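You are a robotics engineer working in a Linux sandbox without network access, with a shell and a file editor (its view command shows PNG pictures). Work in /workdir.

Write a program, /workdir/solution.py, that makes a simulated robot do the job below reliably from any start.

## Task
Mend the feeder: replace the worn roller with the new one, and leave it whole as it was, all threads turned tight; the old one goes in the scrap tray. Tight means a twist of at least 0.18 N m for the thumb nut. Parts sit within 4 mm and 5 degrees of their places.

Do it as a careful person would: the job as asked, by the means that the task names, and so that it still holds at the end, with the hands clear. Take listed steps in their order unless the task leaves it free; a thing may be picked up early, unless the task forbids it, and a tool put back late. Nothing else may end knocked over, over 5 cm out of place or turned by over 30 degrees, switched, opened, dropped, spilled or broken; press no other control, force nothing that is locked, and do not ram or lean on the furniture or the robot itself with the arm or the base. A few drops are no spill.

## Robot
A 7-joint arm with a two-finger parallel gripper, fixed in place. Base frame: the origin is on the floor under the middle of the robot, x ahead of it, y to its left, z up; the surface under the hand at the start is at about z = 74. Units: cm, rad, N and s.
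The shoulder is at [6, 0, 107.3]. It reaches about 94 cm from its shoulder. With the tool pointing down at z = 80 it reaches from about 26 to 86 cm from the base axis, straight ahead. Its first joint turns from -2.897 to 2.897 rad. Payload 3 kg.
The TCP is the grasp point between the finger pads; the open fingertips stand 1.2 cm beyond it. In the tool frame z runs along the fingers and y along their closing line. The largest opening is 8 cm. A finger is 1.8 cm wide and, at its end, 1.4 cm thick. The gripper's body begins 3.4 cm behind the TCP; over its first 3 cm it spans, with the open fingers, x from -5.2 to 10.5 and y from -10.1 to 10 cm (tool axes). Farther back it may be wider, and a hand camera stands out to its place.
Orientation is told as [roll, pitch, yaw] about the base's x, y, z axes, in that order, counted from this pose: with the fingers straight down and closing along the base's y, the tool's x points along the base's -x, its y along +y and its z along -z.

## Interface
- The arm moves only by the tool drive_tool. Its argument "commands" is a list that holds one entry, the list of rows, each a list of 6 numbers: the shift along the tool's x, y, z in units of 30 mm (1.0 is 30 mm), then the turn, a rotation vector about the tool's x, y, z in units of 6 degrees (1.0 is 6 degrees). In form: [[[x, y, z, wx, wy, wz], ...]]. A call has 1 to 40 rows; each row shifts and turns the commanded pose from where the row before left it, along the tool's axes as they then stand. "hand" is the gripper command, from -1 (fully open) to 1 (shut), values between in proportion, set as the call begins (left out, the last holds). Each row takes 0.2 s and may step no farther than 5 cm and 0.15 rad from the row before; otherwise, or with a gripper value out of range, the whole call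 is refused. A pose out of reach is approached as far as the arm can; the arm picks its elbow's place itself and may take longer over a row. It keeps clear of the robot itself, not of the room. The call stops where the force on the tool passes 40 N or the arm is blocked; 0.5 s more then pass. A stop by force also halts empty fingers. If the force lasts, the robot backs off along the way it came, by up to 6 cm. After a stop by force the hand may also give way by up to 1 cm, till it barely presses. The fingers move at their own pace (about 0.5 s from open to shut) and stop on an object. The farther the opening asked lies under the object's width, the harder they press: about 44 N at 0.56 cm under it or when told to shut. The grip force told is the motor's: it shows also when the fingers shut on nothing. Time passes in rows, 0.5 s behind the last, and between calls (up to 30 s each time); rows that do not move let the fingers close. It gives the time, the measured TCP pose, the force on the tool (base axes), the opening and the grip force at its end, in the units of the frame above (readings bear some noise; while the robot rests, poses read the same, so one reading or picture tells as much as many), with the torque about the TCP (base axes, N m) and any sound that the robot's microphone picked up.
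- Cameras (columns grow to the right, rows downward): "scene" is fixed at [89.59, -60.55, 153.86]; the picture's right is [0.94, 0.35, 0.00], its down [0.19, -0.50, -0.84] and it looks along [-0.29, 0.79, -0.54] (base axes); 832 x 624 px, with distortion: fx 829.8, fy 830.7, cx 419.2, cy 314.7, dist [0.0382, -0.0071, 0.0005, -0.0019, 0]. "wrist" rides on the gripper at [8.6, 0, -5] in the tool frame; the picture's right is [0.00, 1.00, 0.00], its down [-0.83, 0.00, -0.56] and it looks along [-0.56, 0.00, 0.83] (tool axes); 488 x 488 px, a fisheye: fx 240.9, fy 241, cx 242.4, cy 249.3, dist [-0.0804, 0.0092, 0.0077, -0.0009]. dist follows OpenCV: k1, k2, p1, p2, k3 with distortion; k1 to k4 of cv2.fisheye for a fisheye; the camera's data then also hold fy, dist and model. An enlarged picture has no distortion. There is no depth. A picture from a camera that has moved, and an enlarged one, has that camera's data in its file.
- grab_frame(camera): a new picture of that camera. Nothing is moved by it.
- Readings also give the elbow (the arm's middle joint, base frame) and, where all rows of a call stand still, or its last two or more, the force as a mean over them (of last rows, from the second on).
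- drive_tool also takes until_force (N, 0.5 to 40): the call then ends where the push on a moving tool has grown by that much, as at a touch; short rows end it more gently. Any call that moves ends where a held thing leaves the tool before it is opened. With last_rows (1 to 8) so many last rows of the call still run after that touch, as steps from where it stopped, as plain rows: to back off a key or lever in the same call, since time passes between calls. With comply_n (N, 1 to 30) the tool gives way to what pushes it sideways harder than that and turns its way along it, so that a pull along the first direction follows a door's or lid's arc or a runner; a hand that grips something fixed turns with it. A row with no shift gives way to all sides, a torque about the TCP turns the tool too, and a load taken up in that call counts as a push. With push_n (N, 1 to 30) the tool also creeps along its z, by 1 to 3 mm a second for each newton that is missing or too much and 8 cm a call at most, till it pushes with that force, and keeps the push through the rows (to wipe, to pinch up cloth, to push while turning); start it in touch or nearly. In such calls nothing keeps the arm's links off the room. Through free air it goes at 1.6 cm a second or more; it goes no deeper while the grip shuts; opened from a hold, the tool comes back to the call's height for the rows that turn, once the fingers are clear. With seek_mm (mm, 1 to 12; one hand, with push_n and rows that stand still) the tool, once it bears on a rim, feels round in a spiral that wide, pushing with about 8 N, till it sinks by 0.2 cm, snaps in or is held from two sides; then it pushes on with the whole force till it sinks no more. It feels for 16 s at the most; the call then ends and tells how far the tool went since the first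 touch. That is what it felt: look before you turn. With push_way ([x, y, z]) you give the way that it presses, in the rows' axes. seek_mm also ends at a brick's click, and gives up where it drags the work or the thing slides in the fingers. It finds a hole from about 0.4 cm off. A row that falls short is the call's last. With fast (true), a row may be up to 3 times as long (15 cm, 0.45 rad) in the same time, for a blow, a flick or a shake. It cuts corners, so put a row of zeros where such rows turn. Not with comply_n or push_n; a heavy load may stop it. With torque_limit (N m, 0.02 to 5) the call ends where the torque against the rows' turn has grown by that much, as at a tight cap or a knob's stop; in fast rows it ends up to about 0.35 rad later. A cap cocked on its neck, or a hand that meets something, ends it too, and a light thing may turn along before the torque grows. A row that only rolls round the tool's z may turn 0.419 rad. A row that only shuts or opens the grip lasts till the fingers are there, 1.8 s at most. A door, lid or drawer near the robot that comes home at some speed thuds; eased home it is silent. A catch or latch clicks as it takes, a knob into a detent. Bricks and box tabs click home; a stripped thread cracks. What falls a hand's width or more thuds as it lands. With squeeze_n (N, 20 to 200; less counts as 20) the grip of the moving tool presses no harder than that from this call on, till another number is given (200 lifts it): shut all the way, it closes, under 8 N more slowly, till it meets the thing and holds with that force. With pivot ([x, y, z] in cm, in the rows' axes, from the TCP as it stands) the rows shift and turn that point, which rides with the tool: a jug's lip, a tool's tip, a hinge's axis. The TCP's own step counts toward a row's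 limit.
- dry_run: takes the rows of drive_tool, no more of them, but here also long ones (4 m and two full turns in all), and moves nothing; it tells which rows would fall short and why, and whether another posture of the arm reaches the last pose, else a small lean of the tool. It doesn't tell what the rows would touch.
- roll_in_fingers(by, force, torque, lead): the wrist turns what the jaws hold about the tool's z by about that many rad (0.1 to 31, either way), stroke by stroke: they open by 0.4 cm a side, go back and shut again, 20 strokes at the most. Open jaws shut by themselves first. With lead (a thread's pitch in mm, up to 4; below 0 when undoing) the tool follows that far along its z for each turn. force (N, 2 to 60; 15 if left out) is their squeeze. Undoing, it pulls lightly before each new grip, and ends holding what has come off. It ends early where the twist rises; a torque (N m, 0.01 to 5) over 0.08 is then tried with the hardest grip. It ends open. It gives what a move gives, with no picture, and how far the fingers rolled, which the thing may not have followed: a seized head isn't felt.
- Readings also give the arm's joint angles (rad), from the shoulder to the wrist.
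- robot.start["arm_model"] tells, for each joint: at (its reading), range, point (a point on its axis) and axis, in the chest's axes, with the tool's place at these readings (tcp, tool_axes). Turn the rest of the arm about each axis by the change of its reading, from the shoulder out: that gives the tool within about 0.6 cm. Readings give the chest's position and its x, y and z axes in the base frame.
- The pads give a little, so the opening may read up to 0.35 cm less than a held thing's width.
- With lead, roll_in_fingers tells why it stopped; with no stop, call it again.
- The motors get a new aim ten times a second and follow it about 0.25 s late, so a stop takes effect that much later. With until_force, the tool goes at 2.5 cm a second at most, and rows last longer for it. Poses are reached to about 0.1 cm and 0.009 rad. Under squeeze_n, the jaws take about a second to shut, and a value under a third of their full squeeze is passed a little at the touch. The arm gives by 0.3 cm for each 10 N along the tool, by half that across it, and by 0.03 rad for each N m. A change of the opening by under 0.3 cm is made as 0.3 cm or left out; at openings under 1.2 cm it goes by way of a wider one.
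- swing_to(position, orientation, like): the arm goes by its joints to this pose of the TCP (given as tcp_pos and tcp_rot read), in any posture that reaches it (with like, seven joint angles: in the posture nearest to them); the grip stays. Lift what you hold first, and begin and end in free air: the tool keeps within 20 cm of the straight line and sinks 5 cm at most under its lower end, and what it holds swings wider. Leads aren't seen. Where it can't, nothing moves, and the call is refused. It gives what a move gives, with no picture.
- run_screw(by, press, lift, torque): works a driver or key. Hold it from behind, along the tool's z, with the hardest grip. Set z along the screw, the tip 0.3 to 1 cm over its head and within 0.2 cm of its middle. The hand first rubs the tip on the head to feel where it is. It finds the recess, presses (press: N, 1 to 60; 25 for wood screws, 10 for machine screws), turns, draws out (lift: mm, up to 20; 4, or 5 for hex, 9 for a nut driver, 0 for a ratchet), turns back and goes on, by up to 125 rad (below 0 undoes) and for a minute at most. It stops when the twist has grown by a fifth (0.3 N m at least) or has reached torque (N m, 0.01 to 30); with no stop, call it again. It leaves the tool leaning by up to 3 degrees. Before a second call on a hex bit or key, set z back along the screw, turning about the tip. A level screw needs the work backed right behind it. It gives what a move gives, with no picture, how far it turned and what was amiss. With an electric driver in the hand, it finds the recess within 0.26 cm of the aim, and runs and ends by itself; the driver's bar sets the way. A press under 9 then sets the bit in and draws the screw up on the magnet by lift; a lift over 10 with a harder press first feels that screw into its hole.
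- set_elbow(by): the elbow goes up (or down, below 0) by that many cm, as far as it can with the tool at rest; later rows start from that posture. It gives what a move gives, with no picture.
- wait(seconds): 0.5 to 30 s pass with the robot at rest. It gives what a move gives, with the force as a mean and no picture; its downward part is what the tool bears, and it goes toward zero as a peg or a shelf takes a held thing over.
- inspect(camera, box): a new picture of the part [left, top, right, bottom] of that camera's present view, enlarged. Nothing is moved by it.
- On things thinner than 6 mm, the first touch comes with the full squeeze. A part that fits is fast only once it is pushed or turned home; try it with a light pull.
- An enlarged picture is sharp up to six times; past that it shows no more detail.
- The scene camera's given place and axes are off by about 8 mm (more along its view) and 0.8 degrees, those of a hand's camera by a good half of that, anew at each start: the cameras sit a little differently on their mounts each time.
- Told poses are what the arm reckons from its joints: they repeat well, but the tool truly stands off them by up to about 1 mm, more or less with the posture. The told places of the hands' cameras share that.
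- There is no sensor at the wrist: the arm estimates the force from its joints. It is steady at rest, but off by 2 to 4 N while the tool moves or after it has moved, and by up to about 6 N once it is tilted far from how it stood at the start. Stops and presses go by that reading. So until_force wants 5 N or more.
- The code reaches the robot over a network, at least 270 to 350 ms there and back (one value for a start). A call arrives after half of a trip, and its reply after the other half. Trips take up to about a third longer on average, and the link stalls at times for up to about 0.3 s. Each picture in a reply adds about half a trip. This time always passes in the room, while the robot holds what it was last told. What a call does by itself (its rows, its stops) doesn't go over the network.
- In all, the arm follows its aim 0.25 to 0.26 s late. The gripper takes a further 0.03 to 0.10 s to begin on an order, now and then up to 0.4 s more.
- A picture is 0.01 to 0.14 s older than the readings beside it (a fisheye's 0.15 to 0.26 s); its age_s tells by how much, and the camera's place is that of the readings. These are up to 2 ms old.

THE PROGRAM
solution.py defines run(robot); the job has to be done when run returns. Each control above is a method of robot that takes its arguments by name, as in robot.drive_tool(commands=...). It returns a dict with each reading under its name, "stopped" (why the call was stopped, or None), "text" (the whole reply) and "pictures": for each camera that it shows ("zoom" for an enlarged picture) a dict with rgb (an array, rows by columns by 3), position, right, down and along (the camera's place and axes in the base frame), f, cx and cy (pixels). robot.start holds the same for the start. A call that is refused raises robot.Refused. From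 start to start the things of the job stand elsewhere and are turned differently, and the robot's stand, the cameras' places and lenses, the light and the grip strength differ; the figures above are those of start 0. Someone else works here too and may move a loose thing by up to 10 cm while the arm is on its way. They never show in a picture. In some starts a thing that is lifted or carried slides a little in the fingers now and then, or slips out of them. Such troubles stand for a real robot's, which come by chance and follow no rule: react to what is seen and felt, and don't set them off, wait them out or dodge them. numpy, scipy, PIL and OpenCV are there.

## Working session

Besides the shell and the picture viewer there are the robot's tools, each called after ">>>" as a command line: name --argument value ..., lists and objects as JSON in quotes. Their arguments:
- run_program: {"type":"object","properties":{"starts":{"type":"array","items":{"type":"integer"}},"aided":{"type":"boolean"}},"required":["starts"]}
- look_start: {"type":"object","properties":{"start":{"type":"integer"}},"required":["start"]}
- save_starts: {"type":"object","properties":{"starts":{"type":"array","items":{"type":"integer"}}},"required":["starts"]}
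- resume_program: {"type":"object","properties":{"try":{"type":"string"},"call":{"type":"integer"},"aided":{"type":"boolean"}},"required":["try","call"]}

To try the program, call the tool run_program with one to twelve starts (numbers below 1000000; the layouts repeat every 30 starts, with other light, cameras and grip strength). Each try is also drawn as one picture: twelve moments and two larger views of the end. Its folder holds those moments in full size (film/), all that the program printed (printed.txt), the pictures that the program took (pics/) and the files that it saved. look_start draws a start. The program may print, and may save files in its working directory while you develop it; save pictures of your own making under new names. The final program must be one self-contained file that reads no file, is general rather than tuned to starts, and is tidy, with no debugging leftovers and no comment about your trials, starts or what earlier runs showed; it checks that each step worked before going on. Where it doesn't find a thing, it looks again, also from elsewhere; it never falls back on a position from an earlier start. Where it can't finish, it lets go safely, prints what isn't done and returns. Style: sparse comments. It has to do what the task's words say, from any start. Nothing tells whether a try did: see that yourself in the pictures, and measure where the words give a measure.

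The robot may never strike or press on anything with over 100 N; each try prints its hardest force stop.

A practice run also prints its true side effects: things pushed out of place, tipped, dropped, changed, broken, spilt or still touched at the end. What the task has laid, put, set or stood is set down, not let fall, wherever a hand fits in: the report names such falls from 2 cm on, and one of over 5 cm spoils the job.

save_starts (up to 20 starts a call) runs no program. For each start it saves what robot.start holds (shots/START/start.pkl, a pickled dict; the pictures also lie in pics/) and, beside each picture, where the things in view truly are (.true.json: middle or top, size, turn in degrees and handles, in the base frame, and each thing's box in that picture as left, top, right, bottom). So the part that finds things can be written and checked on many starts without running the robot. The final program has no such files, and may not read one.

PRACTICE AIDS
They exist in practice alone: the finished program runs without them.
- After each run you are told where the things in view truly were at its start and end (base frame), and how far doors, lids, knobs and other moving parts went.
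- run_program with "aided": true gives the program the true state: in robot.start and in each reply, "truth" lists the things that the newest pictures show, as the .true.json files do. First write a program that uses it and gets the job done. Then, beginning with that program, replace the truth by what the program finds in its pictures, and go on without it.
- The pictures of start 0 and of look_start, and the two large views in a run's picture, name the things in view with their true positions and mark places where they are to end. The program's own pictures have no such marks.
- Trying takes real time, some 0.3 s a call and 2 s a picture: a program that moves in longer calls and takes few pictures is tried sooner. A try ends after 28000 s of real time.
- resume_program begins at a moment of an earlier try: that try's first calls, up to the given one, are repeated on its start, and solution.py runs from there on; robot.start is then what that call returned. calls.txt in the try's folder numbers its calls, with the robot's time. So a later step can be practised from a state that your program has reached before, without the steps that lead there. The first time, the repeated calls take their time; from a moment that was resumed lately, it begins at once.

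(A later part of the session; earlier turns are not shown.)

```bash
cd /workdir && cat src/5_plan.py
```

```text
# ---------------------------------------------------------------- grasps

Grasp = namedtuple("Grasp", "cost tool size opening")
RELEASE = 0.7


def hold(at, yaw=0, pitch=0, rise=0.0):
    """The tool in a thing's frame; a positive pitch raises the camera."""
    return pose(at, UP * rad(yaw)) @ pose(turn=(np.pi, 0, 0)) @ backed(pose(turn=(0, rad(pitch), 0)), rise)


def with_openings(size, holds):
    openings = {min(size + room, 8.0): extra for extra, room in ((0.8, 0.7), (0.4, 1.2), (0, 2.4))}
    return [Grasp(cost + extra, tool, size, opening) for cost, tool in holds for opening, extra in openings.items()]


ROLLER_GRASPS = with_openings(4.0, [
    (abs(x) / 2 + abs(pitch - 6) / 10 + yaw / 360 + rise, hold((x, 0, 0), yaw, pitch, rise))
    for x in (0, -1.3, 1.3, -2.4, 2.4) for yaw in (0, 180) for pitch in (6, 15, 24, 32, -6, -15, -24)
    for rise in (0.3, 0.6)
]) + [Grasp(9.0, hold((0, 0, 0), yaw, 0, 1.9), 6.8, 7.8) for yaw in (90, -90)]
NUT_GRASPS = with_openings(3.1, [
    (abs(pitch) / 20, hold((0, 0, 0.3), 0, pitch, 0.2 + min(abs(np.sin(rad(pitch))), 0.5)))
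    for pitch in range(-180, 180, 10)
] + [
    (abs(pitch) / 20, hold((0, 0, -0.7), 0, pitch)) for pitch in range(-175, 180, 5) if abs(pitch) > 120
]) + with_openings(1.8, [(9, pose(turn=(np.pi / 2, 0, 0)) @ hold((0, 0, 0.3), yaw)) for yaw in (0, 180)])
BAR_GRASPS = with_openings(1.8, [
    (abs(x) + abs(pitch) / 10 + yaw / 90, hold((x, 0, 2.15 + abs(pitch) / 70), yaw, pitch))
    for x in (0, -2, 2) for yaw in (0, 180) for pitch in (0, 12, -12, 24, -24)
]) + with_openings(7.0, [
    (5 + abs(pitch) / 30, hold((0, 0, 1.95), yaw, pitch, 0.6)) for yaw in (90, -90) for pitch in range(-120, 121, 10)
]) + with_openings(3.2, [
    (9 + abs(pitch) / 10, pose((x, 0, z), (rad(roll), 0, 0)) @ hold((0, 0, 0.3), yaw, pitch))
    for roll, z in ((90, 0.9), (-90, 0.9), (180, 0)) for x in (0, -2, 2) for yaw in (0, 180) for pitch in (0, 20, -20)
])
GRASPS = {name: sorted(grasps, key=first) for name, grasps in (
    ("nut", NUT_GRASPS), ("bar", BAR_GRASPS), ("new roller", ROLLER_GRASPS), ("worn roller", ROLLER_GRASPS))}

# How a part may be left on the bench, by its tilt in degrees; the cost is what it takes to right it afterwards.
RESTS = {
    "nut": {0: 0, 40: 3, 90: 18, 102: 19, 180: 36},
    "bar": {0: 0, 10: 2, -10: 2, 90: 18, -90: 18, 155: 30, -155: 30},
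    "new roller": {0: 0},
    "worn roller": {0: 0},
}


def guises(name, T):
    """The poses that a round thing at T can as well be said to have, each with a cost."""
    if name == "bar":
        return [(0.0, T)]
    if name == "nut":
        level = T @ pose(turn=UP * np.arctan2(T[2, 1], T[2, 0]) * (abs(T[2, 2]) < 0.99))
        return [(0.0, level @ pose(turn=UP * rad(yaw))) for yaw in range(0, 360, 15)]
    level = T @ pose(turn=(np.arctan2(-T[2, 1], T[2, 2]), 0, 0))
    return [(abs(roll - 7) / 10, level @ pose(turn=(rad(roll), 0, 0)))
            for roll in (0, 7, -7, 14, -14, 20, -20, 24, -24, 28, -28, 32, -32, 42, -42)]


def stations(name, places):
    """All guises of the costed places, as an array of costs and one of poses."""
    found = [(cost + extra, T) for cost, place in places for extra, T in guises(name, place)]
    return np.array([cost for cost, _ in found]), np.array([T for _, T in found]).reshape(-1, 4, 4)


@lru_cache(None)
def hand_skin(width):
    """Points on the hand; all but the fingers are grown by a margin."""
    palm, *fingers = hand_parts(width)
    grown = [Part(part.corners + 0.2 * np.sign(part.corners - part.middle)) for part in (palm, *WRIST_PARTS)]
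    return np.vstack([part.skin(0.7) for part in fingers] + [part.skin(1.0) for part in grown])


@lru_cache(None)
def hand_hull(width):
    return hand_skin(width)[ConvexHull(hand_skin(width)).vertices]


def crowding(room):
    return np.where(room > 0.08, 3 * ramp(room, 0.7, 0.08) ** 2, np.inf)


def best_stance(arm, places, grasp, things, budget=np.inf):
    """The cheapest way to have the grasp on a thing at one of the stations: cost, tool and the thing's pose."""
    width = round(grasp.opening, 1)
    costs, poses = places
    tools = poses @ grasp.tool
    lowest = (tools[:, 2, :3] @ hand_hull(width).T).min(1) + tools[:, 2, 3] - BENCH
    costs = costs + np.maximum(arm.strain(tools), arm.strain(backed(tools, 5)))
    bounds = costs + crowding(lowest)
    best = (budget, None, None)
    for k in np.argsort(bounds):
        if bounds[k] >= best[0]:
            break
        tool, room = tools[k], lowest[k]
        for at in (tool, backed(tool, 2), backed(tool, 5), raised(tool, 2), raised(tool, 5)):
            if costs[k] + crowding(room) < best[0]:
                room = min(room, clearance(carry(at, hand_skin(width)), things, 0.8))
        if costs[k] + crowding(room) < best[0]:
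            best = (costs[k] + crowding(room), tool, poses[k])
    return best


def best_release(arm, goals, grasp, things, budget=np.inf):
    return best_stance(arm, goals, grasp._replace(opening=grasp.size + RELEASE), things, budget)


def best_grasp(arm, name, start, goals, things):
    """The grasp that best suits both the start and one of the goals, with the tool's pose for it; or None."""
    least, best = np.inf, None
    start, goals = stations(name, [(0.0, start)]), stations(name, goals)
    for grasp in GRASPS[name]:
        if grasp.cost >= least:
            break
        if clearance(hand_skin(round(grasp.opening, 1)), [(SOLIDS[name], inv(grasp.tool))], 0.2) < 0.1:
            continue
        cost, tool, _ = best_stance(arm, start, grasp, things, least - grasp.cost)
        if tool is not None:
            rest, release, _ = best_release(arm, goals, grasp, things, least - grasp.cost - cost)
            if release is not None:
                least, best = grasp.cost + cost + rest, (grasp, tool)
    return best


def best_stroke(arm, name, start, things):
    """Where to set the shut fingertips on or behind a part, and the stroke that draws it into the open; or None."""
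    skin, hand, part = carry(start, thing_skin(name)), hand_skin(0.0), [(SOLIDS[name], start)]
    tips, middle = hand[hand[:, 2] > -1], skin.mean(0)

    def openness(stroke):
        far = max(norm(middle + stroke - arm.shoulder) - 85, 0)
        return sum(clearance(skin + t * stroke, things, 2.0) for t in (0.2, 0.5, 1)) - 2 * far

    def rate(tool):
        for _ in range(8):
            points = carry(tool, tips)
            tool = raised(tool, -min(clearance(points, part), room_for(points, things, 3.0) - 0.3))
        miss = max(clearance(carry(tool, tips) + stroke / 10 + slip, part) for slip in np.outer((-1, 1), aside))
        if miss > 0.03:
            return np.inf, tool
        shifts = (4 * UP, 0, stroke / 4, stroke / 2, stroke)
        room = min(room_for(carry(tool, hand) + shift, things, 0.8) for shift in shifts)
        return arm.strain(tool) + crowding(room) + 30 * miss, tool

    stroke = max((5 * np.array([np.cos(a), np.sin(a), 0]) for a in rad(np.arange(0, 360, 15))), key=openness)
    aside = np.cross(UP, stroke) / 12
    spots = middle + grid(span(8.5, 0.5), span(8.5, 0.5), [skin[:, 2].max() + 1.5 - middle[2]])
    spots = [spot for spot in spots if norm((skin - spot)[:, :2], axis=1).min() < 1.8]
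    for lean, yaw in rad(grid((0, 30, 47), (90, 0, 45, 135, 160, -25, 180))):
        turned = pose(turn=UP * bearing(middle - arm.shoulder)) @ upright((0, 0, 0), yaw, (0, -lean, 0))
        tools = [shifted(turned, spot) for spot in spots]
        cost, tool = min((rate(T) for T in tools if arm.strain(T) < np.inf), key=first, default=(np.inf, None))
        if cost < np.inf:
            return tool, stroke
    return None
```

```bash
cd /workdir && cat src/6_job.py
```

```text
# ---------------------------------------------------------------- the job

TIGHT = 0.3  # N m; well over the 0.18 asked for, since the arm only estimates the twist
NUT_OPENING = 4.8

# Where the hand looks from, in the feeder's frame: x, y, height and yaw in degrees.
OVERVIEW = (-4, -5, 37, 90)
OVER_NUT = (STUD_X, 0, 13, 135)
CLOSE_VIEWS = [(0, 1, 20, 90), (-8, 0, 19, 35), (0, 0, 17, 180), (STUD_X, 0, 14, 225), (STUD_X, 0, 14, 45), OVER_NUT]
LOOKOUTS = [OVERVIEW, (-18, -5, 28, 40), (0, -20, 26, 90), (16, -5, 28, 150), (0, -8, 26, 225)]

# For each seat: how far the part sinks once it is lined up, and the shifts and turns to try if it lands on an edge.
RING = [(0.18 * k * np.cos(a), 0.18 * k * np.sin(a), 0) for k in (1, 2) for a in rad(np.arange(0, 360, 60 / k))]
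SEATING = {
    "new roller": (4.4, [(0, 0, 0), (0.25, 0, 0), (-0.25, 0, 0), (0, 0.3, 0), (0, -0.3, 0)]),
    "bar": (2.6, [(0, 0, 0), (0, 0, 0.02), (0, 0, -0.02), *RING[:6]]),
    "nut": (0.5, [(0, 0, 0), *RING]),
}


class Job:
    def __init__(self, robot):
        self.robot = robot
        self.arm = Arm(robot)
        self.mount = np.eye(4)
        self.places = {}
        self.lost = {}
        self.earlier = {}
        self.shunned = []
        self.overview = None
        self.held = None
        self.grasp = None

    # ---- what is known

    def things(self, *without):
        return [(SOLIDS[name], T) for name, T in self.places.items() if name not in without]

    def seat(self, name):
        return self.places["feeder"] @ SEATS[name]

    def lose(self, name):
        self.lost[name] = self.places.pop(name)

    def in_seat(self, name):
        """Whether a part sits in its place; the nut may stand at any height on the stud."""
        if name == self.held or name not in SEATS or name not in self.places:
            return False
        off = inv(self.seat(name)) @ self.places[name]
        aligned = {"nut": off[2, 2], "bar": min(abs(off[0, 0]), off[2, 2])}.get(name, off[0, 0]) > 0.99
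        return aligned and norm(off[:2, 3]) < 0.6 and -0.35 < off[2, 3] < 0.35 + THREAD * (name == "nut")

    def on_feeder(self, name):
        points = carry(self.places[name], thing_skin(name))
        return clearance(points, [(SOLIDS["feeder"], self.places["feeder"])]) < 0.4 or points[:, 2].min() > BENCH + 5

    def in_tray(self, name):
        self.need(name, "tray")
        points = carry(inv(self.places["tray"]) @ self.places[name], thing_skin(name))
        return name != self.held and (np.abs(points) < (8.6, 5.6, 5.2)).all()

    # ---- seeing

    def look(self):
        picture = self.robot.grab_frame(camera="wrist")["pictures"]["wrist"]
        return View(picture, self.mount, [(hand_parts(round(self.arm.width, 1)), self.arm.pose)])

    def lookout(self, x, y, height, yaw, feeder=None):
        feeder = self.places["feeder"] if feeder is None else feeder
        return self.arm.within_reach(upright(carry(feeder, (x, y, height)), heading(feeder) + rad(yaw)))

    def look_from(self, lookout):
        self.travel(self.lookout(*lookout))
        self.arm.untwist()
        return self.look()

    def look_around(self, point):
        views = []
        for turn in np.array([2.1, 0.7, -0.7, -2.1]) * np.copysign(1, self.arm.wrist):
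            for height in (11, 14, 18, 24):
                tool = upright(point + UP * height, bearing(point) + WRIST_MIDDLE + turn) @ pose((3, 0, 0))
                tool = self.arm.within_reach(tool)
                if self.room(tool) > 2:
                    with suppress(Trouble):
                        self.travel(tool)
                    views.append(self.look())
                    break
        return views

    def sight_feeder(self):
        """Rough poses of the feeder from the scene camera or, failing that, from the hand's."""
        for turn in (None, None, 0, 45, 90, -45):
            if turn is None:
                view = View(self.robot.grab_frame(camera="scene")["pictures"]["scene"])
            else:
                self.arm.move(upright(carry(pose(turn=UP * rad(turn)), (50, 0, BENCH + 40)), rad(turn)))
                view = self.look()
            yield from candidates(view, "feeder", WHOLE_FEEDER, count=5)[:2]

    def survey(self):
        """Find the feeder, calibrate the hand's camera on it, and find what lies around."""
        self.places, self.lost = {}, {}
        x, y, z = self.arm.pose[:3, 3]
        self.arm.move(upright((x, y, max(z, BENCH + 35)), bearing((x, y))))
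        self.arm.untwist()
        for rough in self.sight_feeder():
            overview = self.lookout(*OVERVIEW, rough)
            if self.arm.twisted():
                self.arm.reach_over(overview)
            self.arm.move(overview)
            self.overview = self.look()
            found = candidates(self.overview, "feeder", WHOLE_FEEDER, count=3)
            if found:
                break
        else:
            raise Trouble("the feeder was not found")
        views = [self.overview]
        self.mount[:] = np.eye(4)
        self.calibrate(views, found[0], (8, 5, 3))
        self.find_board(views)
        for lookout in CLOSE_VIEWS:
            views.append(self.look_from(lookout))
            self.calibrate(views, self.places["feeder"], (12, 8, 5, 3))
        if self.calibrate(views, self.places["feeder"], (5, 3, 2, 2)) < 0.5:
            raise Trouble("the feeder could not be measured")
        self.find_board(views[:3])
        self.lost = dict.fromkeys(("tray", "cradle", "new roller"))

    def calibrate(self, views, guess, reaches):
        self.places["feeder"], share = fit(views, WHOLE_FEEDER, guess, LYING, reaches, calibrate=True)
        for name in ("nut", "bar", "worn roller"):
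            self.places[name] = self.seat(name)
        return share

    def find_board(self, views):
        score, guess = board_guess(views[:1], self.places["feeder"])
        if score > 0.25:
            self.places["board"] = fit(views, MODELS["board"], guess, LYING, others=self.things("board"))[0]

    def check(self, name, views, least=0.4):
        """Refine a thing's pose, or count it as lost if at least that much of it should show and it doesn't."""
        known, things = self.places[name], self.things(name)
        views = [view for view in views if shown(view, name, known, things) >= least]
        if views:
            T = confirm(sorted(views, key=lambda view: gap(view.camera, known))[:3], name, known, things)
            if T is None:
                self.lose(name)
            elif not self.in_seat(name) or gap(T, known) > 0.6:
                self.places[name] = T

    def search(self, name, tour):
        """The pose of a lost thing, or None. A dark part is told by what has changed since it was last seen."""
        if name in STANDING:
            return next((T for T in (spot(view, name, self.things()) for view in tour) if T is not None), None)
        colour, known, things = LOOKS[name].colour, [], self.things()
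        cue = "change" if colour == "dark" else colour
        if name in self.earlier:
            old_tour, old = self.earlier[name]
            known = [old[name], self.lost[name], raised(self.seat(name), THREAD * (name == "nut"))]
            moved = [key for key in old if key not in self.places or mismatch(old[key], self.places[key]) > 0.7]
            ghosts = [(SOLIDS[key], self.places[key]) for key in moved if key in self.places]
            ghosts += [(SOLIDS[key], old[key]) for key in moved if old[key][2, 3] > BENCH + 4]
            for view, old_view in zip(tour, old_tour):
                view.compare(old_view, ghosts)
        for point in suspects(tour, name, cue, self.places["feeder"], things) + [T[:3, 3] for T in known[:2]]:
            close = self.look_around(point)
            if not close:
                continue
            guesses = [T for T in known if norm(T[:3, 3] - point) < 5]
            if name != "bar":
                guesses += attitudes(close, name, colour, point, things)
            if cue == "change":
                guesses += [fit(tour, MODELS[name], T, FREE, (10, 6, 3), things)[0]
                            for T in attitudes(tour, name, cue, point, things)]
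            T = locate(close, name, guesses, things)
            if T is not None:
                return T @ pose(turn=UP * np.pi) if name == "bar" and T[:3, 0] @ known[0][:3, 0] < 0 else T
        return None

    def take_stock(self):
        """Look over the bench from all sides and find what has moved."""
        self.arm.open(8.0)
        tour = [self.look_from(lookout) for lookout in LOOKOUTS]
        self.overview = tour[0]
        for name in list(self.places):
            if name not in ("feeder", "board") and not self.in_seat(name):
                self.check(name, tour, 0.7)
        for name in [name for name in LOOKS if name in self.lost]:
            T = self.search(name, tour)
            if T is not None:
                self.places[name] = T
                del self.lost[name]
        self.earlier.update(dict.fromkeys(self.places, (tour, dict(self.places))))

    def need(self, *names):
        for name in names:
            if name not in self.places:
                raise Trouble(f"the {name} was not found")

    def find(self, name):
        """Make sure of a thing that should lie before the hand."""
        if name in self.places:
            self.check(name, [self.look()])
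        if name in self.lost:
            self.take_stock()
        self.need(name)

    # ---- moving

    def room(self, tool):
        skin = hand_skin(round(self.arm.width, 1))
        if self.held:
            skin = np.vstack([skin, carry(inv(self.grasp.tool), thing_skin(self.held))])
        return room_for(carry(tool, skin), self.things(self.held), 2.5)

    def passable(self, route):
        stops = [self.arm.pose, *route]
        for a, b in zip(stops, stops[1:]):
            step = unit(b[:3, 3] - a[:3, 3])
            straight = gap(a, b) < 1 or max(abs(step[2]), abs(step @ a[:3, 2])) > 0.98
            needed = 1.0
            if straight and norm(turn_of(inv(a) @ b)) < 0.1:
                needed = min(needed, self.room(a) - 0.3, self.room(b) - 0.3)
            path = way(a, b, 1.5, self.arm.wrist if a is stops[0] else None)
            if any(self.arm.stretch(tool) > WRIST_REACH + 0.1 or self.room(tool) < needed for tool in path):
                return False
        return True

    def route(self, tool):
        """The stops of the shortest free way, or None."""
        line = way(self.arm.pose, tool, 2.0, self.arm.wrist)
        start, middle = self.arm.pose, line[len(line) // 2]
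        routes = [[tool]]
        for height, stops in product((5, 8, 10, 12, 14, 17, 22, 30), ((start, tool), (start, middle), (middle, tool))):
            stops = [raised(T, max(BENCH + height - T[2, 3], 0)) for T in stops]
            routes.append([T for T in stops if gap(T, start) > 0.3 and gap(T, tool) > 0.3] + [tool])
        routes.sort(key=lambda route: sum(gap(a, b) + 1 for a, b in zip([start, *route], route)))
        return next((route for route in routes if self.passable(route)), None)

    def travel(self, tool, tolerance=0.5):
        route = self.route(tool)
        if route is None:
            self.ease(raised(self.arm.pose, 5), 12)
            route = self.route(tool)
        if route is None:
            raise Blocked("there is no free way for the hand")
        for stop in route[:-1]:
            self.move(stop)
        self.move(tool, tolerance)

    def approach(self, tool, hover, tolerance=0.5):
        """Travel to where the hand hovers before a grasp or a release; plans avoid that one if it fails."""
        try:
            self.travel(hover, tolerance)
        except Blocked:
            self.arm.blocked.append(tool)
            raise

    def move(self, tool, tolerance=0.5):
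        try:
            self.arm.move(tool, 2.5 if self.held else 4.0, tolerance)
        finally:
            self.check_grip()

    def ease(self, tool, force=8.0, step=0.4):
        reached = self.arm.ease(tool, force, step)
        self.check_grip()
        return reached

    # ---- holding

    def check_grip(self):
        name = self.held
        if name:
            self.places[name] = self.arm.pose @ inv(self.grasp.tool)
            if abs(self.arm.width - self.grasp.size) > 0.45:
                self.lose(name)
                self.let_go(self.grasp.size + RELEASE)
                raise Trouble(f"the {name} slipped out of the fingers")

    def feel(self):
        """Measure how the held thing sits in the fingers now."""
        name, tool, view = self.held, self.arm.pose, self.look()

        def settle(x, z, pitch):
            guess = tool @ pose((x, 0, z), (0, pitch, 0)) @ inv(self.grasp.tool)
            return fit([view], MODELS[name], guess, IN_HAND, (12, 8, 5, 3, 2, 2), self.things(name), tool)

        T, share = settle(0, 0, 0)
        if share < 0.55:
            slides = grid((0, -0.7, 0.7), (0, -0.4, 0.4, 0.9), rad([0, -12, 12]))
            T, share = max((settle(*slide) for slide in slides), key=lambda result: result[1])
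        if share > 0.35:
            self.grasp = self.grasp._replace(tool=inv(T) @ tool)
            self.places[name] = T

    def plan(self, name, goals=()):
        detours = [(cost + 8, T) for cost, T in self.free_places(name)]
        return best_grasp(self.arm, name, self.places[name], [*goals, *detours], self.things(name))

    def pick(self, name, goals=()):
        """Take a thing with a grasp that also suits one of the goals, or else a free place on the bench."""
        if self.held:
            self.park()
        for looks in range(5):
            plan = self.plan(name, goals)
            if plan is None:
                self.lose(name)
                raise Trouble(f"the hand cannot get at the {name}")
            grasp, tool = plan
            hover = backed(tool, 5)
            if looks and gap(hover, self.arm.pose) < 1.5 and norm(turn_of(inv(hover) @ self.arm.pose)) < 0.3:
                break
            self.arm.open(grasp.opening)
            self.approach(tool, hover)
            if self.in_seat(name):
                break
            self.find(name)
        self.arm.open(grasp.opening)
        self.approach(tool, hover, 0.12)
        self.ease(tool)
        if gap(self.arm.pose, tool) < 0.35:
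            self.arm.shut()
        if abs(self.arm.width - grasp.size) > 0.3:
            self.arm.blocked.append(tool)
            self.let_go(grasp.opening)
            self.lose(name)
            raise Trouble(f"the {name} was missed")
        self.lift(name, grasp)

    def lift(self, name, grasp):
        self.held, self.grasp = name, grasp
        here = self.arm.pose
        ways_out = [out(here, height) for out in (raised, backed) for height in np.arange(1.0, 8.0, 0.5)]
        clear = next((T for T in ways_out if self.room(T) > 1.2 and self.passable([T])), raised(here, 6))
        if not self.ease(clear, 18, 0.5):
            self.arm.blocked.append(here)
            self.ease(here)
            self.let_go(grasp.opening)
            self.lose(name)
            raise Trouble(f"the {name} is caught")
        self.feel()

    def let_go(self, opening):
        self.arm.open(opening)
        self.held = None
        self.ease(backed(self.arm.pose, 5), 12, 0.5)

    def bring(self, goals, height):
        """Carry the held thing to above the best of the goals; returns that goal, or None if the grasp suits none."""
        goals = stations(self.held, goals)
        for looks in range(4):
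            _, tool, goal = best_release(self.arm, goals, self.grasp, self.things(self.held))
            if tool is None:
                return None
            if looks and gap(raised(tool, height), self.arm.pose) < 1.5:
                break
            self.approach(tool, raised(tool, height))
            self.feel()
        return goal

    def set_down(self, goal):
        name = self.held
        self.travel(raised(goal @ self.grasp.tool, 1.5), 0.2)
        self.ease(raised(goal @ self.grasp.tool, -0.6), 7, 0.3)
        if self.places[name][2, 3] > goal[2, 3] + 0.6:
            self.shunned.append(goal[:3, 3])
            self.ease(raised(self.arm.pose, 4), 15)
            raise Trouble(f"something is in the way of the {name}")
        self.let_go(self.grasp.size + RELEASE)
        self.places[name] = goal
        if "roller" not in name and tilt(goal) > 0.05:
            self.lose(name)
        self.find(name)

    def free_places(self, name):
        """Costed poses for a part on bare stretches of the bench in front of the feeder."""
        feeder, skin, view = self.places["feeder"], thing_skin(name), self.overview
        spaces = []
        for x, y, yaw in grid(span(24, 3), np.arange(-25.0, -8.0, 2.0), [0] if name == "nut" else rad([0, 60, -60])):
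            T = feeder @ pose((x, y, -skin[:, 2].min()), UP * yaw)
            points = carry(T, skin[::5])
            room = min([clearance(points, self.things(name), 6.0), *[norm(T[:3, 3] - p) - 5 for p in self.shunned]])
            bare = np.nan_to_num(view.shows("bench", points * (1, 1, 0) + UP * BENCH)).mean()
            if room > 2.0:
                cost = gap(T, self.seat(name)) / 15 + 3 * ramp(room, 6, 2) + 4 * ramp(bare, 0.9, 0.5) + abs(yaw)
                spaces.append((cost, yaw, T))
        spaces.sort(key=first)
        places = []
        for lean, extra in RESTS[name].items():
            rest = pose(turn=(rad(lean), 0, 0))
            rest = raised(rest, skin[:, 2].min() - carry(rest, skin)[:, 2].min())
            turns = ([0] if lean == 0 else range(0, 360, 30)) if name == "nut" else (0, 180)
            chosen = [space for yaw in {s[1] for s in spaces} for space in [s for s in spaces if s[1] == yaw][:6]]
            places += [(cost + extra + 4 * height, raised(spun(T @ rest, rad(turn)), height))
                       for cost, _, T in chosen for turn in turns for height in (0, 0.5, 1)]
        return places

    def park(self):
        goal = self.bring(self.free_places(self.held), 3)
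        if goal is None:
            raise Trouble(f"there is no room for the {self.held}")
        self.set_down(goal)

    def fetch(self, name, goals, height):
        """Get a part to above one of its goals, with fresh grasps by way of the bench where needed."""
        for _ in range(5):
            if self.held != name:
                self.pick(name, goals)
            goal = self.bring(goals, height)
            if goal is not None:
                return goal
            self.park()
        raise Trouble(f"no grasp on the {name} suits its place")

    # ---- the nut

    def nut_grasp(self, height):
        """The tool on the stud's axis, as it is turned now, to hold the nut that far above its seat."""
        return upright(raised(self.seat("nut"), height + 0.5)[:3, 3], heading(self.arm.pose @ DOWN))

    def nut_height(self):
        view, seat = self.look(), self.seat("nut")
        self.places["nut"] = max((fit([view], MODELS["nut"], raised(seat, height), ON_STUD, others=self.things("nut"))
                                  for height in np.arange(0, 1, 0.25)), key=lambda result: result[1])[0]
        self.check("nut", [view], 0.0)
        if "nut" in self.lost or not self.in_seat("nut"):
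            self.let_go(NUT_OPENING)
            raise Trouble("the nut is not on the stud")
        return float(np.clip(self.places["nut"][2, 3] - seat[2, 3], 0, THREAD))

    def reach_nut(self):
        self.arm.open(NUT_OPENING)
        self.travel(self.lookout(*OVER_NUT), 0.12)
        if not self.ease(self.nut_grasp(self.nut_height())):
            self.let_go(NUT_OPENING)
            raise Trouble("the fingers do not get round the nut")

    def unscrew(self):
        self.reach_nut()
        for _ in range(10):
            height = self.nut_height()
            self.move(self.nut_grasp(height), 0.15)
            if height > THREAD - 0.15:
                self.arm.shut()
                if self.arm.ease(raised(self.arm.pose, 0.8), 10, 0.2):
                    return self.lift("nut", GRASPS["nut"][0])
                self.arm.open(NUT_OPENING)
                self.move(self.nut_grasp(height), 0.15)
            self.arm.roll(-np.clip((THREAD - height) / PITCH, 0.5, 2))
            if self.arm.width < NUT_OPENING - 1:
                return self.lift("nut", GRASPS["nut"][0])
        self.let_go(NUT_OPENING)
        raise Trouble("the nut does not come off")

    def tighten(self):
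        """Turn the nut on in small steps with the hardest grip; returns the twist that it has borne."""
        self.arm.open(NUT_OPENING)
        self.move(upright(self.nut_grasp(0)[:3, 3], heading(self.places["feeder"]) + rad(150)), 0.1)
        self.arm.rest()
        slack = self.arm.twist
        self.arm.shut()
        for _ in range(40):
            self.arm.go(self.arm.aim @ pose(turn=UP * 0.03))
            self.arm.rest()
            if self.arm.twist - slack > TIGHT + 0.05:
                break
        strained = self.arm.twist
        self.arm.open(NUT_OPENING)
        return strained - self.arm.twist

    # ---- the steps

    def prepare(self):
        """Take stock, and clear the feeder of what has fallen on it."""
        if not self.held:
            self.take_stock()
            for name in ("bar", "nut"):
                if name in self.places and not self.in_seat(name) and self.on_feeder(name) and self.plan(name):
                    self.pick(name)
                    self.park()

    def take_off(self, name):
        self.need(name)
        if self.in_seat(name):
            self.unscrew() if name == "nut" else self.pick(name)
        if self.held:
            self.park()

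    def scrap(self):
        name = "worn roller"
        if not self.in_tray(name):
            goals = [(norm((x, y)) / 2, self.places["tray"] @ pose((x, y, 2.4), UP * yaw) @ pose((-0.5, 0, 0)))
                     for x in (0, -1, 1) for y in (0, -1, 1) for yaw in (0, np.pi)]
            self.set_down(self.fetch(name, goals, 4))
            self.find("tray")
        if not self.in_tray(name):
            raise Trouble("the worn roller is not in the tray")

    def refit(self, name, height=0.0):
        """Lower a part onto its seat, or that far above it, and let it go."""
        self.need(name)
        if self.in_seat(name):
            return
        depth, misses = SEATING[name]
        seat = raised(self.seat(name), height)
        goals = [(0.0, seat), (4.0, spun(seat, np.pi))] if name == "bar" else [(0.0, seat)]
        goal = self.fetch(name, goals, depth + 1.3)
        for x, y, turn in misses:
            aim = shifted(spun(goal, turn), self.places["feeder"][:3, :3] @ (x, y, 0))
            self.move(raised(aim @ self.grasp.tool, depth + 0.4), 0.07)
            self.ease(raised(aim @ self.grasp.tool, -0.3), 10, 0.25)
            self.feel()
            if self.places[name][2, 3] < seat[2, 3] + 0.25:
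                self.let_go(self.grasp.size + RELEASE)
                self.places[name] = goal
                self.find(name)
                if not self.in_seat(name):
                    raise Trouble(f"the {name} does not sit right")
                return
            self.ease(raised(self.arm.pose, seat[2, 3] + depth + 0.5 - self.places[name][2, 3]), 18)
        self.park()
        raise Trouble(f"the {name} does not go into its place")

    def screw_on(self):
        self.refit("nut", THREAD - 0.05)
        self.reach_nut()
        for _ in range(10):
            height = self.nut_height()
            self.move(self.nut_grasp(height), 0.15)
            stalled = self.arm.roll(min(height / PITCH + 0.5, 2))
            if stalled and height < 3 * PITCH and self.tighten() > TIGHT:
                break
        else:
            self.let_go(NUT_OPENING)
            raise Trouble("the nut does not get tight")
        self.let_go(NUT_OPENING)
        if self.nut_height() > 0.2:
            raise Trouble("the nut is not down on the bar")

    def withdraw(self):
        """Set down what is still held and take the hand away."""
        try:
            if self.held:
                self.park()
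        finally:
            if self.held:
                self.arm.ease(raised(self.arm.pose, BENCH - self.arm.pose[2, 3]))
                self.let_go(8.0)
            if "feeder" in self.places:
                self.travel(self.lookout(*OVERVIEW))


def run(robot):
    job = Job(robot)
    steps = [
        ("find the feeder", job.survey),
        ("take the thumb nut off", lambda: job.take_off("nut")),
        ("take the pressure bar off", lambda: job.take_off("bar")),
        ("lay the worn roller in the scrap tray", job.scrap),
        ("fit the new roller", lambda: job.refit("new roller")),
        ("put the pressure bar back", lambda: job.refit("bar")),
        ("screw the thumb nut on tight", job.screw_on),
    ]
    setbacks = 0
    while steps and setbacks < 6:
        text, step = steps[0]
        try:
            if step != job.survey:
                job.prepare()
            step()
            steps, setbacks = steps[1:], 0
        except Exception as trouble:
            print(f"Trying to {text}: {trouble}.")
            setbacks += 1
    try:
        job.withdraw()
    except Exception as trouble:
        print(f"Withdrawing: {trouble}.")
    print("Not done: " + "; ".join(text for text, _ in steps) + "." if steps else "The feeder is mended.")
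```

```bash
cd /workdir && cat src/4_arm.py; cat dev/w2.py
```

```text
# ---------------------------------------------------------------- the arm

DOWN = pose(turn=(0, np.pi, 0))
WRIST_MIDDLE = np.pi / 4
WRIST_SWING = 2.5
WRIST_REACH = 71.85
UPPER_ARM, FOREARM = 32.7, 39.3


class Trouble(Exception):
    """A step went wrong and has to be tried again."""


class Blocked(Trouble):
    """The hand does not get where it should."""


def upright(point, yaw, lean=(0, 0, 0)):
    return pose(point, lean) @ pose(turn=UP * yaw) @ DOWN


def backed(tool, distance):
    return tool @ pose((0, 0, -distance))


def wrist_turn(tool):
    """The wrist's turn from the middle of its range; tool may be a stack of poses."""
    x, z, at = tool[..., :3, 0], tool[..., :3, 2], tool[..., :3, 3]
    level = x + (z - UP) * x[..., 2:] / (1.000001 - z[..., 2:])
    return wrap(np.arctan2(-level[..., 1], -level[..., 0]) - np.arctan2(at[..., 1], at[..., 0]) - WRIST_MIDDLE)


def posture(tool):
    """Place, lean from straight down, and the wrist's turn."""
    return np.r_[tool[:3, 3], unit(np.cross(-UP, tool[:3, 2])) * angle(-UP, tool[:3, 2]), wrist_turn(tool)]


def way(start, end, step, wrist=None):
    """Poses along the straight line, with the wrist turning inside its range."""
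    a, b = posture(start), posture(end)
    if wrist is not None:
        a[6] = wrist + wrap(a[6] - wrist)
    if abs(wrap(b[6] - a[6])) < 0.5:
        b[6] = a[6] + wrap(b[6] - a[6])
    swing = wrap(bearing(b) - bearing(a))
    turn = norm(b[3:6] - a[3:6]) + abs(b[6] - a[6]) + 1.5 * abs(swing)
    count = int(max(norm(b[:3] - a[:3]) / step, turn / 0.13)) + 1
    return [upright(p[:3], p[6] + bearing(p) + WRIST_MIDDLE, p[3:6]) for p in np.linspace(a, b, count + 1)]


class Arm:
    def __init__(self, robot):
        self.robot = robot
        self.shoulder = np.add(robot.start["chest position"], robot.start["arm_model"]["point"][0])
        self.note(robot.start)
        self.aim = self.pose
        self.blocked = []

    def note(self, reply):
        self.pose = pose(reply["tcp_pos"], Rotation.from_euler("xyz", reply["tcp_rot"]).as_rotvec()) @ DOWN
        self.joints = reply["joint angles"]
        self.wrist = -self.joints[6] - WRIST_MIDDLE
        self.width = reply["gripper_width"]
        self.twist = reply["moment"][2]
        self.stopped = reply["stopped"]

    def stretch(self, tool):
        """How far the wrist is from the shoulder."""
        flange = backed(tool, 20.7)[..., :3, 3] - self.shoulder
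        along = (flange * tool[..., :3, 2]).sum(-1)
        return np.hypot(along, np.sqrt((flange ** 2).sum(-1) - along ** 2) - 8.8)

    def bend(self, tool):
        """The sine of the angle by which the hand points down from the forearm; the wrist flips where it is zero."""
        flange, reach = backed(tool, 20.7)[..., :3, 3] - self.shoulder, self.stretch(tool)
        out = norm(flange[..., :2], axis=-1)
        elbow = np.arccos(np.clip((reach ** 2 + FOREARM ** 2 - UPPER_ARM ** 2) / (2 * reach * FOREARM), -1, 1))
        pitch = np.arctan2(flange[..., 2], out) - elbow - 0.21
        return (flange * tool[..., :3, 2])[..., :2].sum(-1) / out * np.sin(pitch) - tool[..., 2, 2] * np.cos(pitch)

    def strain(self, tool):
        """Small for an easy pose, more near the arm's limits or where it was blocked, infinite beyond the limits."""
        reach, turn, fall = self.stretch(tool), abs(wrist_turn(tool)), -tool[..., 2, 2]
        flip = ramp(self.bend(tool), 0.45, 0.2) * ramp(fall, 0.97, 0.93)
        blocks = sum(ramp(norm((tool - T) * (5, 5, 5, 1), axis=(-2, -1)), 3, 1) for T in self.blocked)
        limits = np.interp(WRIST_REACH - reach, (0, 0.65, 2.65), (10, 2, 0)) + ramp(WRIST_SWING - turn, 0.5, 0)
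        strain = limits + 4 * flip + turn / 20 + 2 * (1 - fall) + 6 * blocks
        able = (reach > 25) & (reach < WRIST_REACH) & (flip < 1) & (turn < WRIST_SWING) & (fall > 0.4)
        return np.where(able & (blocks < 1.5), strain, np.inf)

    def within_reach(self, tool):
        while self.stretch(tool) > WRIST_REACH - 3.15:
            tool = shifted(tool, -unit(tool[:3, 3] * (1, 1, 0)))
        return tool

    def go(self, tool, step=3.0, **options):
        """Move in a straight line; tells whether the move ran to its end."""
        path = way(self.aim, tool, step, self.wrist)
        steps = [inv(a) @ b for a, b in zip(path, path[1:])]
        rows = [np.r_[T[:3, 3] / 3, turn_of(T) / rad(6)].tolist() for T in steps]
        for k in range(0, len(rows), 40):
            self.note(self.robot.drive_tool(commands=[rows[k:k + 40]], **options))
            if self.stopped or gap(self.pose, path[min(k + 40, len(rows))]) > 0.8:
                self.aim = self.pose
                return False
        miss = inv(tool) @ self.pose
        self.aim = tool @ pose(miss[:3, 3] / 2, turn_of(miss) / 2)
        return True

    def move(self, tool, step=3.0, tolerance=0.5):
        """Move through free air and correct until the pose is met."""
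        for _ in range(5):
            if not self.go(tool, step):
                if self.stopped:
                    raise Blocked("the arm was stopped on its way")
                self.untwist()
            if mismatch(self.pose, tool) < tolerance:
                break
        if mismatch(self.pose, tool) > 1:
            raise Blocked("the arm fell short")

    def swing(self, tool, joints):
        """Go by the joints, to the posture nearest to the given one; nothing moves if the robot finds no way."""
        at, angles = tool[:3, 3].tolist(), Rotation.from_matrix((tool @ DOWN)[:3, :3]).as_euler("xyz").tolist()
        with suppress(self.robot.Refused):
            self.note(self.robot.swing_to(position=at, orientation=angles, like=[float(q) for q in joints]))
            self.aim = self.pose

    def facing(self, tool):
        return bearing(tool[:3, 3] - self.shoulder)

    def twisted(self):
        return max(abs(self.joints[2]), abs(self.joints[4])) > 0.5

    def untwist(self):
        """Bring the elbow back over the line to the hand, if it has wandered and the hand is high enough to swing."""
        if self.twisted() and self.pose[2, 3] > BENCH + 25:
            turn = wrist_turn(self.pose) + WRIST_MIDDLE
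            self.swing(self.pose, (self.facing(self.pose), 0, 0, self.joints[3], 0, self.joints[5], -turn))

    def reach_over(self, tool):
        """Lift the forearm over the robot's own mast and come down at the tool's pose."""
        start, end = self.facing(self.pose), self.facing(tool)
        for turn in np.linspace(start + 0.25 * np.sign(start - end), end, 4):
            aloft = pose(self.shoulder, UP * turn) @ upright((43, 0, 60), 0, (0, -rad(60), 0))
            self.swing(aloft, (turn, -0.4, 0, 1.3, 0, 1.2, 0))
        self.swing(tool, (end, 0, 0, 2, 0, 1.1, -wrist_turn(tool) - WRIST_MIDDLE))

    def ease(self, tool, force=8.0, step=0.4):
        """Move gently until something is touched; tells whether the pose was reached."""
        for _ in range(4):
            before = self.pose
            if self.go(tool, step, until_force=force):
                return True
            if gap(before, self.pose) < 0.25 or self.width < 0.5:
                break
        return False

    def rest(self, **options):
        self.note(self.robot.drive_tool(commands=[[[0.0] * 6] * 4], **options))

    def open(self, width):
        self.rest(hand=float(np.clip(1 - width / 4, -1, 1)))

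    def shut(self):
        self.rest(hand=1.0, squeeze_n=200)

    def roll(self, turns):
        """Turn the nut between the fingers, on or (below zero) off; tells whether it stalled."""
        lead, torque = (10 * PITCH, 0.3) if turns > 0 else (-10 * PITCH, 1.0)
        self.note(self.robot.roll_in_fingers(by=float(2 * np.pi * turns), lead=lead, force=40, torque=torque))
        self.aim = self.pose
        return bool(self.stopped)


exec(open('dev/w1.py').read().split("if __name__")[0])
arm=FakeArm()
T,F,tray=pickle.load(open('dev/w602.pkl','rb'))
def rep(tag,name,T,things):
    t=time.time()
    g=best_grasp(arm,name,T,[(0,shifted(T,(0,0,0))@np.eye(4))] if 0 else [(0,pose((55,0,76))@pose(turn=(0,0,a))@pose(turn=(b,0,0))) for a in rad([0,90,180,270]) for b in rad([0,40,90])],things)
    b=best_stroke(arm,name,T,things)
    print(tag,'grasp',g is not None,round(time.time()-t,1),'s',end=' ')
    if b is None: print('no stroke'); return
    tool,st=b
    tips=hand_skin(0.0); tips=tips[tips[:,2]>-1]
    print('rel',(tool[:3,3]-T[:3,3]).round(2),'z',tool[:3,2].round(2),'y',tool[:3,1].round(2),'stroke',st.round(1),'miss',round(clearance(carry(tool,tips)+st/10,[(SOLIDS[name],T)]),2),'stretch',arm.stretch(tool).round(2),'room',round(room_for(carry(tool,hand_skin(0.0)),things,2),2))
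things=[(SOLIDS['feeder'],F),(SOLIDS['tray'],tray),(SOLIDS['bar'],F@SEATS['bar']),(SOLIDS['new roller'],F@SEATS['new roller'])]
rep('602','nut',T,things)
rep('602 flipped','nut',T@pose(turn=(np.pi,0,0)),things)
F=on_bench(71.5,-5,rad(-90)); B=on_bench(90.4,-6.0,rad(-88))
things=[(SOLIDS['feeder'],F),(SOLIDS['board'],B)]
rep('610','new roller',pose((94,26.2,76),UP*rad(72))@pose((-0.5,0,0)),things)
rep('520','new roller',pose((93.5,23.2,76),UP*rad(-89))@pose((-0.5,0,0)),things)
for yaw in (0,45,90,135,180):
  for r in (92,93.5,95):
    rep(f'r{r} y{yaw}','new roller',pose((r,28,76),UP*rad(yaw+18)),things)
```

```bash
cd /workdir && cp dev/final_v6.py solution.py && cat src/1_geometry.py src/2_models.py
```

```text
"""Replace the worn roller of the webbing feeder. Units: cm, rad, N. Poses are 4 x 4 matrices."""
from collections import namedtuple
from contextlib import suppress
from functools import lru_cache
from itertools import product

import cv2
import numpy as np
from scipy import ndimage
from scipy.spatial import ConvexHull
from scipy.spatial.transform import Rotation

BENCH = 74.0
UP = np.array([0.0, 0.0, 1.0])
rad = np.radians
norm = np.linalg.norm
inv = np.linalg.inv


# ---------------------------------------------------------------- geometry

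def pose(shift=(0, 0, 0), turn=(0, 0, 0)):
    T = np.eye(4)
    T[:3, :3] = Rotation.from_rotvec(np.asarray(turn, float)).as_matrix()
    T[:3, 3] = shift
    return T


def on_bench(x, y, yaw=0.0, height=0.0):
    return pose((x, y, BENCH + height), (0, 0, yaw))


def carry(T, points):
    return np.asarray(points, float) @ T[:3, :3].T + T[:3, 3]


def shifted(T, shift):
    return pose(shift) @ T


def raised(T, height):
    return shifted(T, UP * height)


def unit(v):
    return np.asarray(v, float) / (norm(v) + 1e-12)


def wrap(angle):
    return (angle + np.pi) % (2 * np.pi) - np.pi


def heading(T):
    return np.arctan2(T[1, 0], T[0, 0])


def bearing(point):
    return np.arctan2(point[1], point[0])


def turn_of(T):
    return Rotation.from_matrix(T[:3, :3]).as_rotvec()


def gap(A, B):
    return norm(A[:3, 3] - B[:3, 3])


def mismatch(A, B):
    return gap(A, B) + 5 * norm(turn_of(inv(A) @ B))


def angle(a, b):
    return np.arctan2(norm(np.cross(a, b)), np.dot(a, b))


def tilt(T):
    return angle(T[:3, 2], UP)


def spun(T, turn):
    return pose(T[:3, 3]) @ pose(turn=UP * turn) @ pose(-T[:3, 3]) @ T


def grid(*axes):
    return np.stack(np.meshgrid(*axes, indexing="ij"), -1).reshape(-1, len(axes))


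def span(reach, step):
    n = int(round(reach / step))
    return np.arange(-n, n + 1) * step


def cube(reach, step):
    return grid(*[span(reach, step)] * 3)


def box(x, y, z, bevel=0.0):
    corners = np.array(list(product(x, y, z)), float)
    if not bevel:
        return corners
    signs = np.sign(corners - corners.mean(0))
    ways = np.array([unit(w) for w in product((0, 0.5, 1), repeat=3) if max(w) == 1])
    return ((corners - signs * bevel)[:, None] + signs[:, None] * ways * bevel).reshape(-1, 3)


def rod(axis, ends, radius, at=(0, 0), sides=32):
    a = np.arange(sides) * 2 * np.pi / sides
    ring = np.c_[at[0] + radius * np.cos(a), at[1] + radius * np.sin(a)]
    return np.vstack([np.insert(ring, axis, end, 1) for end in ends])


class Part:
    """A convex solid or a flat mark; its outline is matched in pictures with the given weight."""

    def __init__(self, corners, colour=None, weight=1.0):
        self.corners = np.unique(np.round(corners, 5), axis=0)
        self.colour = colour
        self.weight = weight if colour else 0.0
        self.middle = self.corners.mean(0)
        self.low, self.high = self.corners.min(0), self.corners.max(0)
        self.solid = (self.high - self.low).min() > 1e-3
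        solid = self.corners if self.solid else np.vstack([self.corners, self.middle + 0.01])
        self.planes = np.unique(ConvexHull(solid).equations.round(5), axis=0)

    def entry(self, eye, rays):
        """How far along each ray the part begins (inf for a miss)."""
        slope = rays @ self.planes[:, :3].T
        slope[np.abs(slope) < 1e-9] = 1e-9
        t = -(self.planes[:, :3] @ eye + self.planes[:, 3]) / slope
        near = np.where(slope < 0, t, -np.inf).max(1)
        far = np.where(slope > 0, t, np.inf).min(1)
        return np.where((near < far) & (near > 0), near, np.inf)

    def distance(self, points):
        return (points @ self.planes[:, :3].T + self.planes[:, 3]).max(-1)

    def outline(self, eye, spacing):
        """Points and tangents of the outline seen from eye, spacing rad apart."""
        rays = self.corners - eye
        ahead = unit((rays / norm(rays, axis=1, keepdims=True)).mean(0))
        side = unit(np.cross(ahead, np.eye(3)[np.abs(ahead).argmin()]))
        flat = rays @ np.c_[side, np.cross(ahead, side)] / np.maximum(rays @ ahead, 0.05)[:, None]
        ring = self.corners[cv2.convexHull(flat.astype(np.float32) * 100, returnPoints=False)[:, 0]]
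        steps = np.roll(ring, -1, 0) - ring
        sight = ring + steps / 2 - eye
        angles = norm(np.cross(steps, sight), axis=1) / (sight ** 2).sum(1) + 1e-9
        ends = np.cumsum(angles)
        marks = np.arange(spacing / 2, ends[-1], spacing)
        k = np.searchsorted(ends, marks)
        points = ring[k] + steps[k] * (1 - (ends[k] - marks) / angles[k])[:, None]
        return points, steps[k] / norm(steps[k], axis=1, keepdims=True)

    def skin(self, step):
        """Points that cover the surface."""
        points = [self.corners]
        hull = ConvexHull(self.corners)
        for a, b, c in self.corners[hull.simplices]:
            n = int(max(norm(a - b), norm(b - c), norm(c - a)) / step) + 1
            mix = grid(np.arange(n + 1), np.arange(n + 1))
            mix = mix[mix.sum(1) <= n] / n
            points.append(a + mix @ np.array([b - a, c - a]))
        points = np.vstack(points)
        return points[np.unique(np.round(points / (0.7 * step)), axis=0, return_index=True)[1]]


def clearance(points, things, limit=3.0):
    """The least distance from the points to the things, up to limit."""
    least = limit
    for parts, T in things:
        local = carry(inv(T), points)
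        low, high = local.min(0) - limit, local.max(0) + limit
        for part in parts:
            if part.solid and (part.high > low).all() and (part.low < high).all():
                near = local[((local > part.low - limit) & (local < part.high + limit)).all(1)]
                if len(near):
                    least = min(least, part.distance(near).min())
    return least


def room_for(points, things, limit):
    return min(clearance(points, things, limit), points[:, 2].min() - BENCH)


# ---------------------------------------------------------------- the things, each in its own frame

STUD_X = 8.8
STUD_TOP = 9.5
PITCH = 0.125
THREAD = 0.78
SEATS = {
    "worn roller": pose((0, 0, 4.5)),
    "new roller": pose((0, 0, 4.5)),
    "bar": pose((0, 0, 7.6)),
    "nut": pose((STUD_X, 0, 9.2)),
}


def cheek(sx, sy):
    profile = [(0.6, 1.2), (3.4, 1.2), (2.0, 6.9), (0.9, 6.9), (0.6, 6.1)]
    return Part([(sx * x, sy * y, z) for x in (3.7, 5.1) for y, z in profile], "green", 0.3)


def roller_parts(colour):
    return [
        Part(rod(0, (-3.4, 3.4), 2.0), colour),
        Part(rod(0, (-5.8, 6.8), 0.5, sides=16), "steel", 0.5),
        Part(rod(0, (5.85, 6.6), 1.53), "brass", 0.5),
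    ]


@lru_cache(None)
def hand_parts(width):
    """Palm and fingers in the tool frame."""
    parts = [Part(np.vstack([box((-2.0, 2.0), (-10.1, 10.1), (-3.6,)), box((-2.9, 2.9), (-10.1, 10.1), (-11,))]))]
    for s in (-1, 1):
        y = s * (width / 2 + np.array([0.0, 1.4, 1.0, 2.7]))
        parts.append(Part(box((-0.9, 0.9), y[:2], (-0.9, 1.1))))
        parts.append(Part(np.vstack([box((-1.0, 1.0), (y[2], y[1]), (-0.3,)), box((-1.1, 1.1), y[2:], (-2.1, -3.6))])))
    return parts


WRIST_PARTS = [
    Part(box((-5.3, -2.9), (-2.2, 2.2), (-8.8, -4.7))),
    Part([(x, y, z) for x, z in ((9.3, -4.6), (11.3, -7.1), (9.0, -8.9), (7.1, -6.2)) for y in (-1.6, 1.6)]),
    Part(box((2.9, 9.0), (-1.5, 1.5), (-10, -7))),
    Part(box((-4.6, 4.6), (-9, 9), (-22, -11))),
]

MODELS = {
    "feeder": [
        Part(box((-10.5, 10.5), (-4.5, 10.5), (0, 1.2), 0.2), "green"),
        Part(box((-5.85, 4.95), (4.55, 9.95), (1.2, 6.2), 0.8), "dark", 0.5),
        Part(box((-4.73, 3.84), (5.82, 8.68), (6.27,)), "white", 2.0),
        Part(box((5.0, 7.2), (5.05, 9.45), (1.2, 7.0), 0.3), "green", 0.5),
        Part(rod(0, (5.8, 6.6), 1.75, (3.35, 4.6)), "brass", 0.2),
        *[Part(box((10.5 * s, 12.7 * s), (-1.2, 1.2), (0, 0.5)), "green", 0.5) for s in (-1, 1)],
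        *[Part(rod(2, (1.2, 6.9), 1.1, (STUD_X * s, 0)), "steel", 0.3) for s in (-1, 1)],
        *[Part(rod(2, (6.9, STUD_TOP), 0.4, (STUD_X * s, 0), 12), "steel", 0.3) for s in (-1, 1)],
        *[cheek(sx, sy) for sx in (-1, 1) for sy in (-1, 1)],
    ],
    "bar": [
        Part(box((-10.4, 10.4), (-1.6, 1.6), (-0.7, 0.7)), "steel"),
        Part(box((-3.5, 3.5), (-0.9, 0.9), (0.4, 2.5), 0.3), "dark"),
        *[Part(rod(2, (z,), 0.48, (STUD_X * s, 0)), "hole") for s in (-1, 1) for z in (-0.7, 0.7)],
    ],
    "nut": [
        Part(rod(2, (-0.35, 0.9), 1.56), "brass"),
        Part(rod(2, (-0.9, -0.35), 0.9), "brass", 0.3),
        Part(rod(2, (0.9,), 1.565), "crease", 0.5),
        Part(rod(2, (-0.9,), 0.905), "crease", 0.3),
        *[Part(rod(2, (z,), 0.41), "hole") for z in (-0.9, 0.9)],
    ],
    "new roller": roller_parts("orange"),
    "worn roller": roller_parts("dark"),
    "tray": [
        Part(box((-9, 9), (-6, 6), (0, 3.5), 0.3), "red"),
    ],
    "cradle": [
        Part(box((-7.5, 7.5), (-3, 3), (0, 0.8)), "wood"),
        *[Part(box((3.7 * s, 5.1 * s), (-1.5, 1.5), (0.8, 3.6)), "wood", 0.1) for s in (-1, 1)],
    ],
    "board": [
        Part([(x, y, z) for x in (-21, 21) for y, z in ((0, 0), (13.4, 26.5), (13.7, 26.3), (0.3, 0))], "paper"),
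    ],
}

# What blocks the hand and the sight.
SOLIDS = dict(MODELS)
SOLIDS["feeder"] = [
    *MODELS["feeder"],
    Part(box((-5.85, 4.95), (4.55, 9.95), (1.2, 6.2))),
    *[Part(rod(2, (6.9, STUD_TOP), 0.8, (STUD_X * s, 0), 12)) for s in (-1, 1)],
]
SOLIDS["tray"] = [
    Part(box((-9, 9), (-6, 6), (0, 0.4))),
    *[Part(box((8.2 * s, 9 * s), (-6, 6), (0, 3.5))) for s in (-1, 1)],
    *[Part(box((-9, 9), (5.2 * s, 6 * s), (0, 3.5))) for s in (-1, 1)],
]
SOLIDS["board"] = [Part([(x, y, z) for x in (-21, 21) for y, z in ((0, 0), (13.4, 26.5), (19, 0))])]

WHOLE_FEEDER = MODELS["feeder"] + [
    Part(carry(SEATS[name], part.corners), part.colour, part.weight)
    for name in ("bar", "nut", "worn roller") for part in MODELS[name]
]

# The telling colour, the radius of its patch, its weight against the outline, and the least evidence for a sighting.
Look = namedtuple("Look", "colour radius weight least")
LOOKS = {
    "feeder": Look("green", 9.0, 0.5, 0.5),
    "tray": Look("red", 8.0, 0.5, 0.6),
    "cradle": Look("wood", 5.0, 0.5, 0.6),
    "new roller": Look("orange", 2.4, 0.5, 0.55),
    "worn roller": Look("dark", 2.4, 0.5, 0.35),
    "bar": Look("dark", 2.0, 0.2, 0.46),
    "nut": Look("brass", 1.4, 0.5, 0.48),
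}

# For things that stay upright: the height of that patch and the yaws to tell apart.
STANDING = {"feeder": (2.0, 360), "tray": (2.0, 180), "cradle": (0.8, 180)}


@lru_cache(None)
def thing_skin(name):
    return np.vstack([part.skin(0.8) for part in MODELS[name] if part.solid])


def length(name):
    return np.ptp(thing_skin(name)[:, 0])
```

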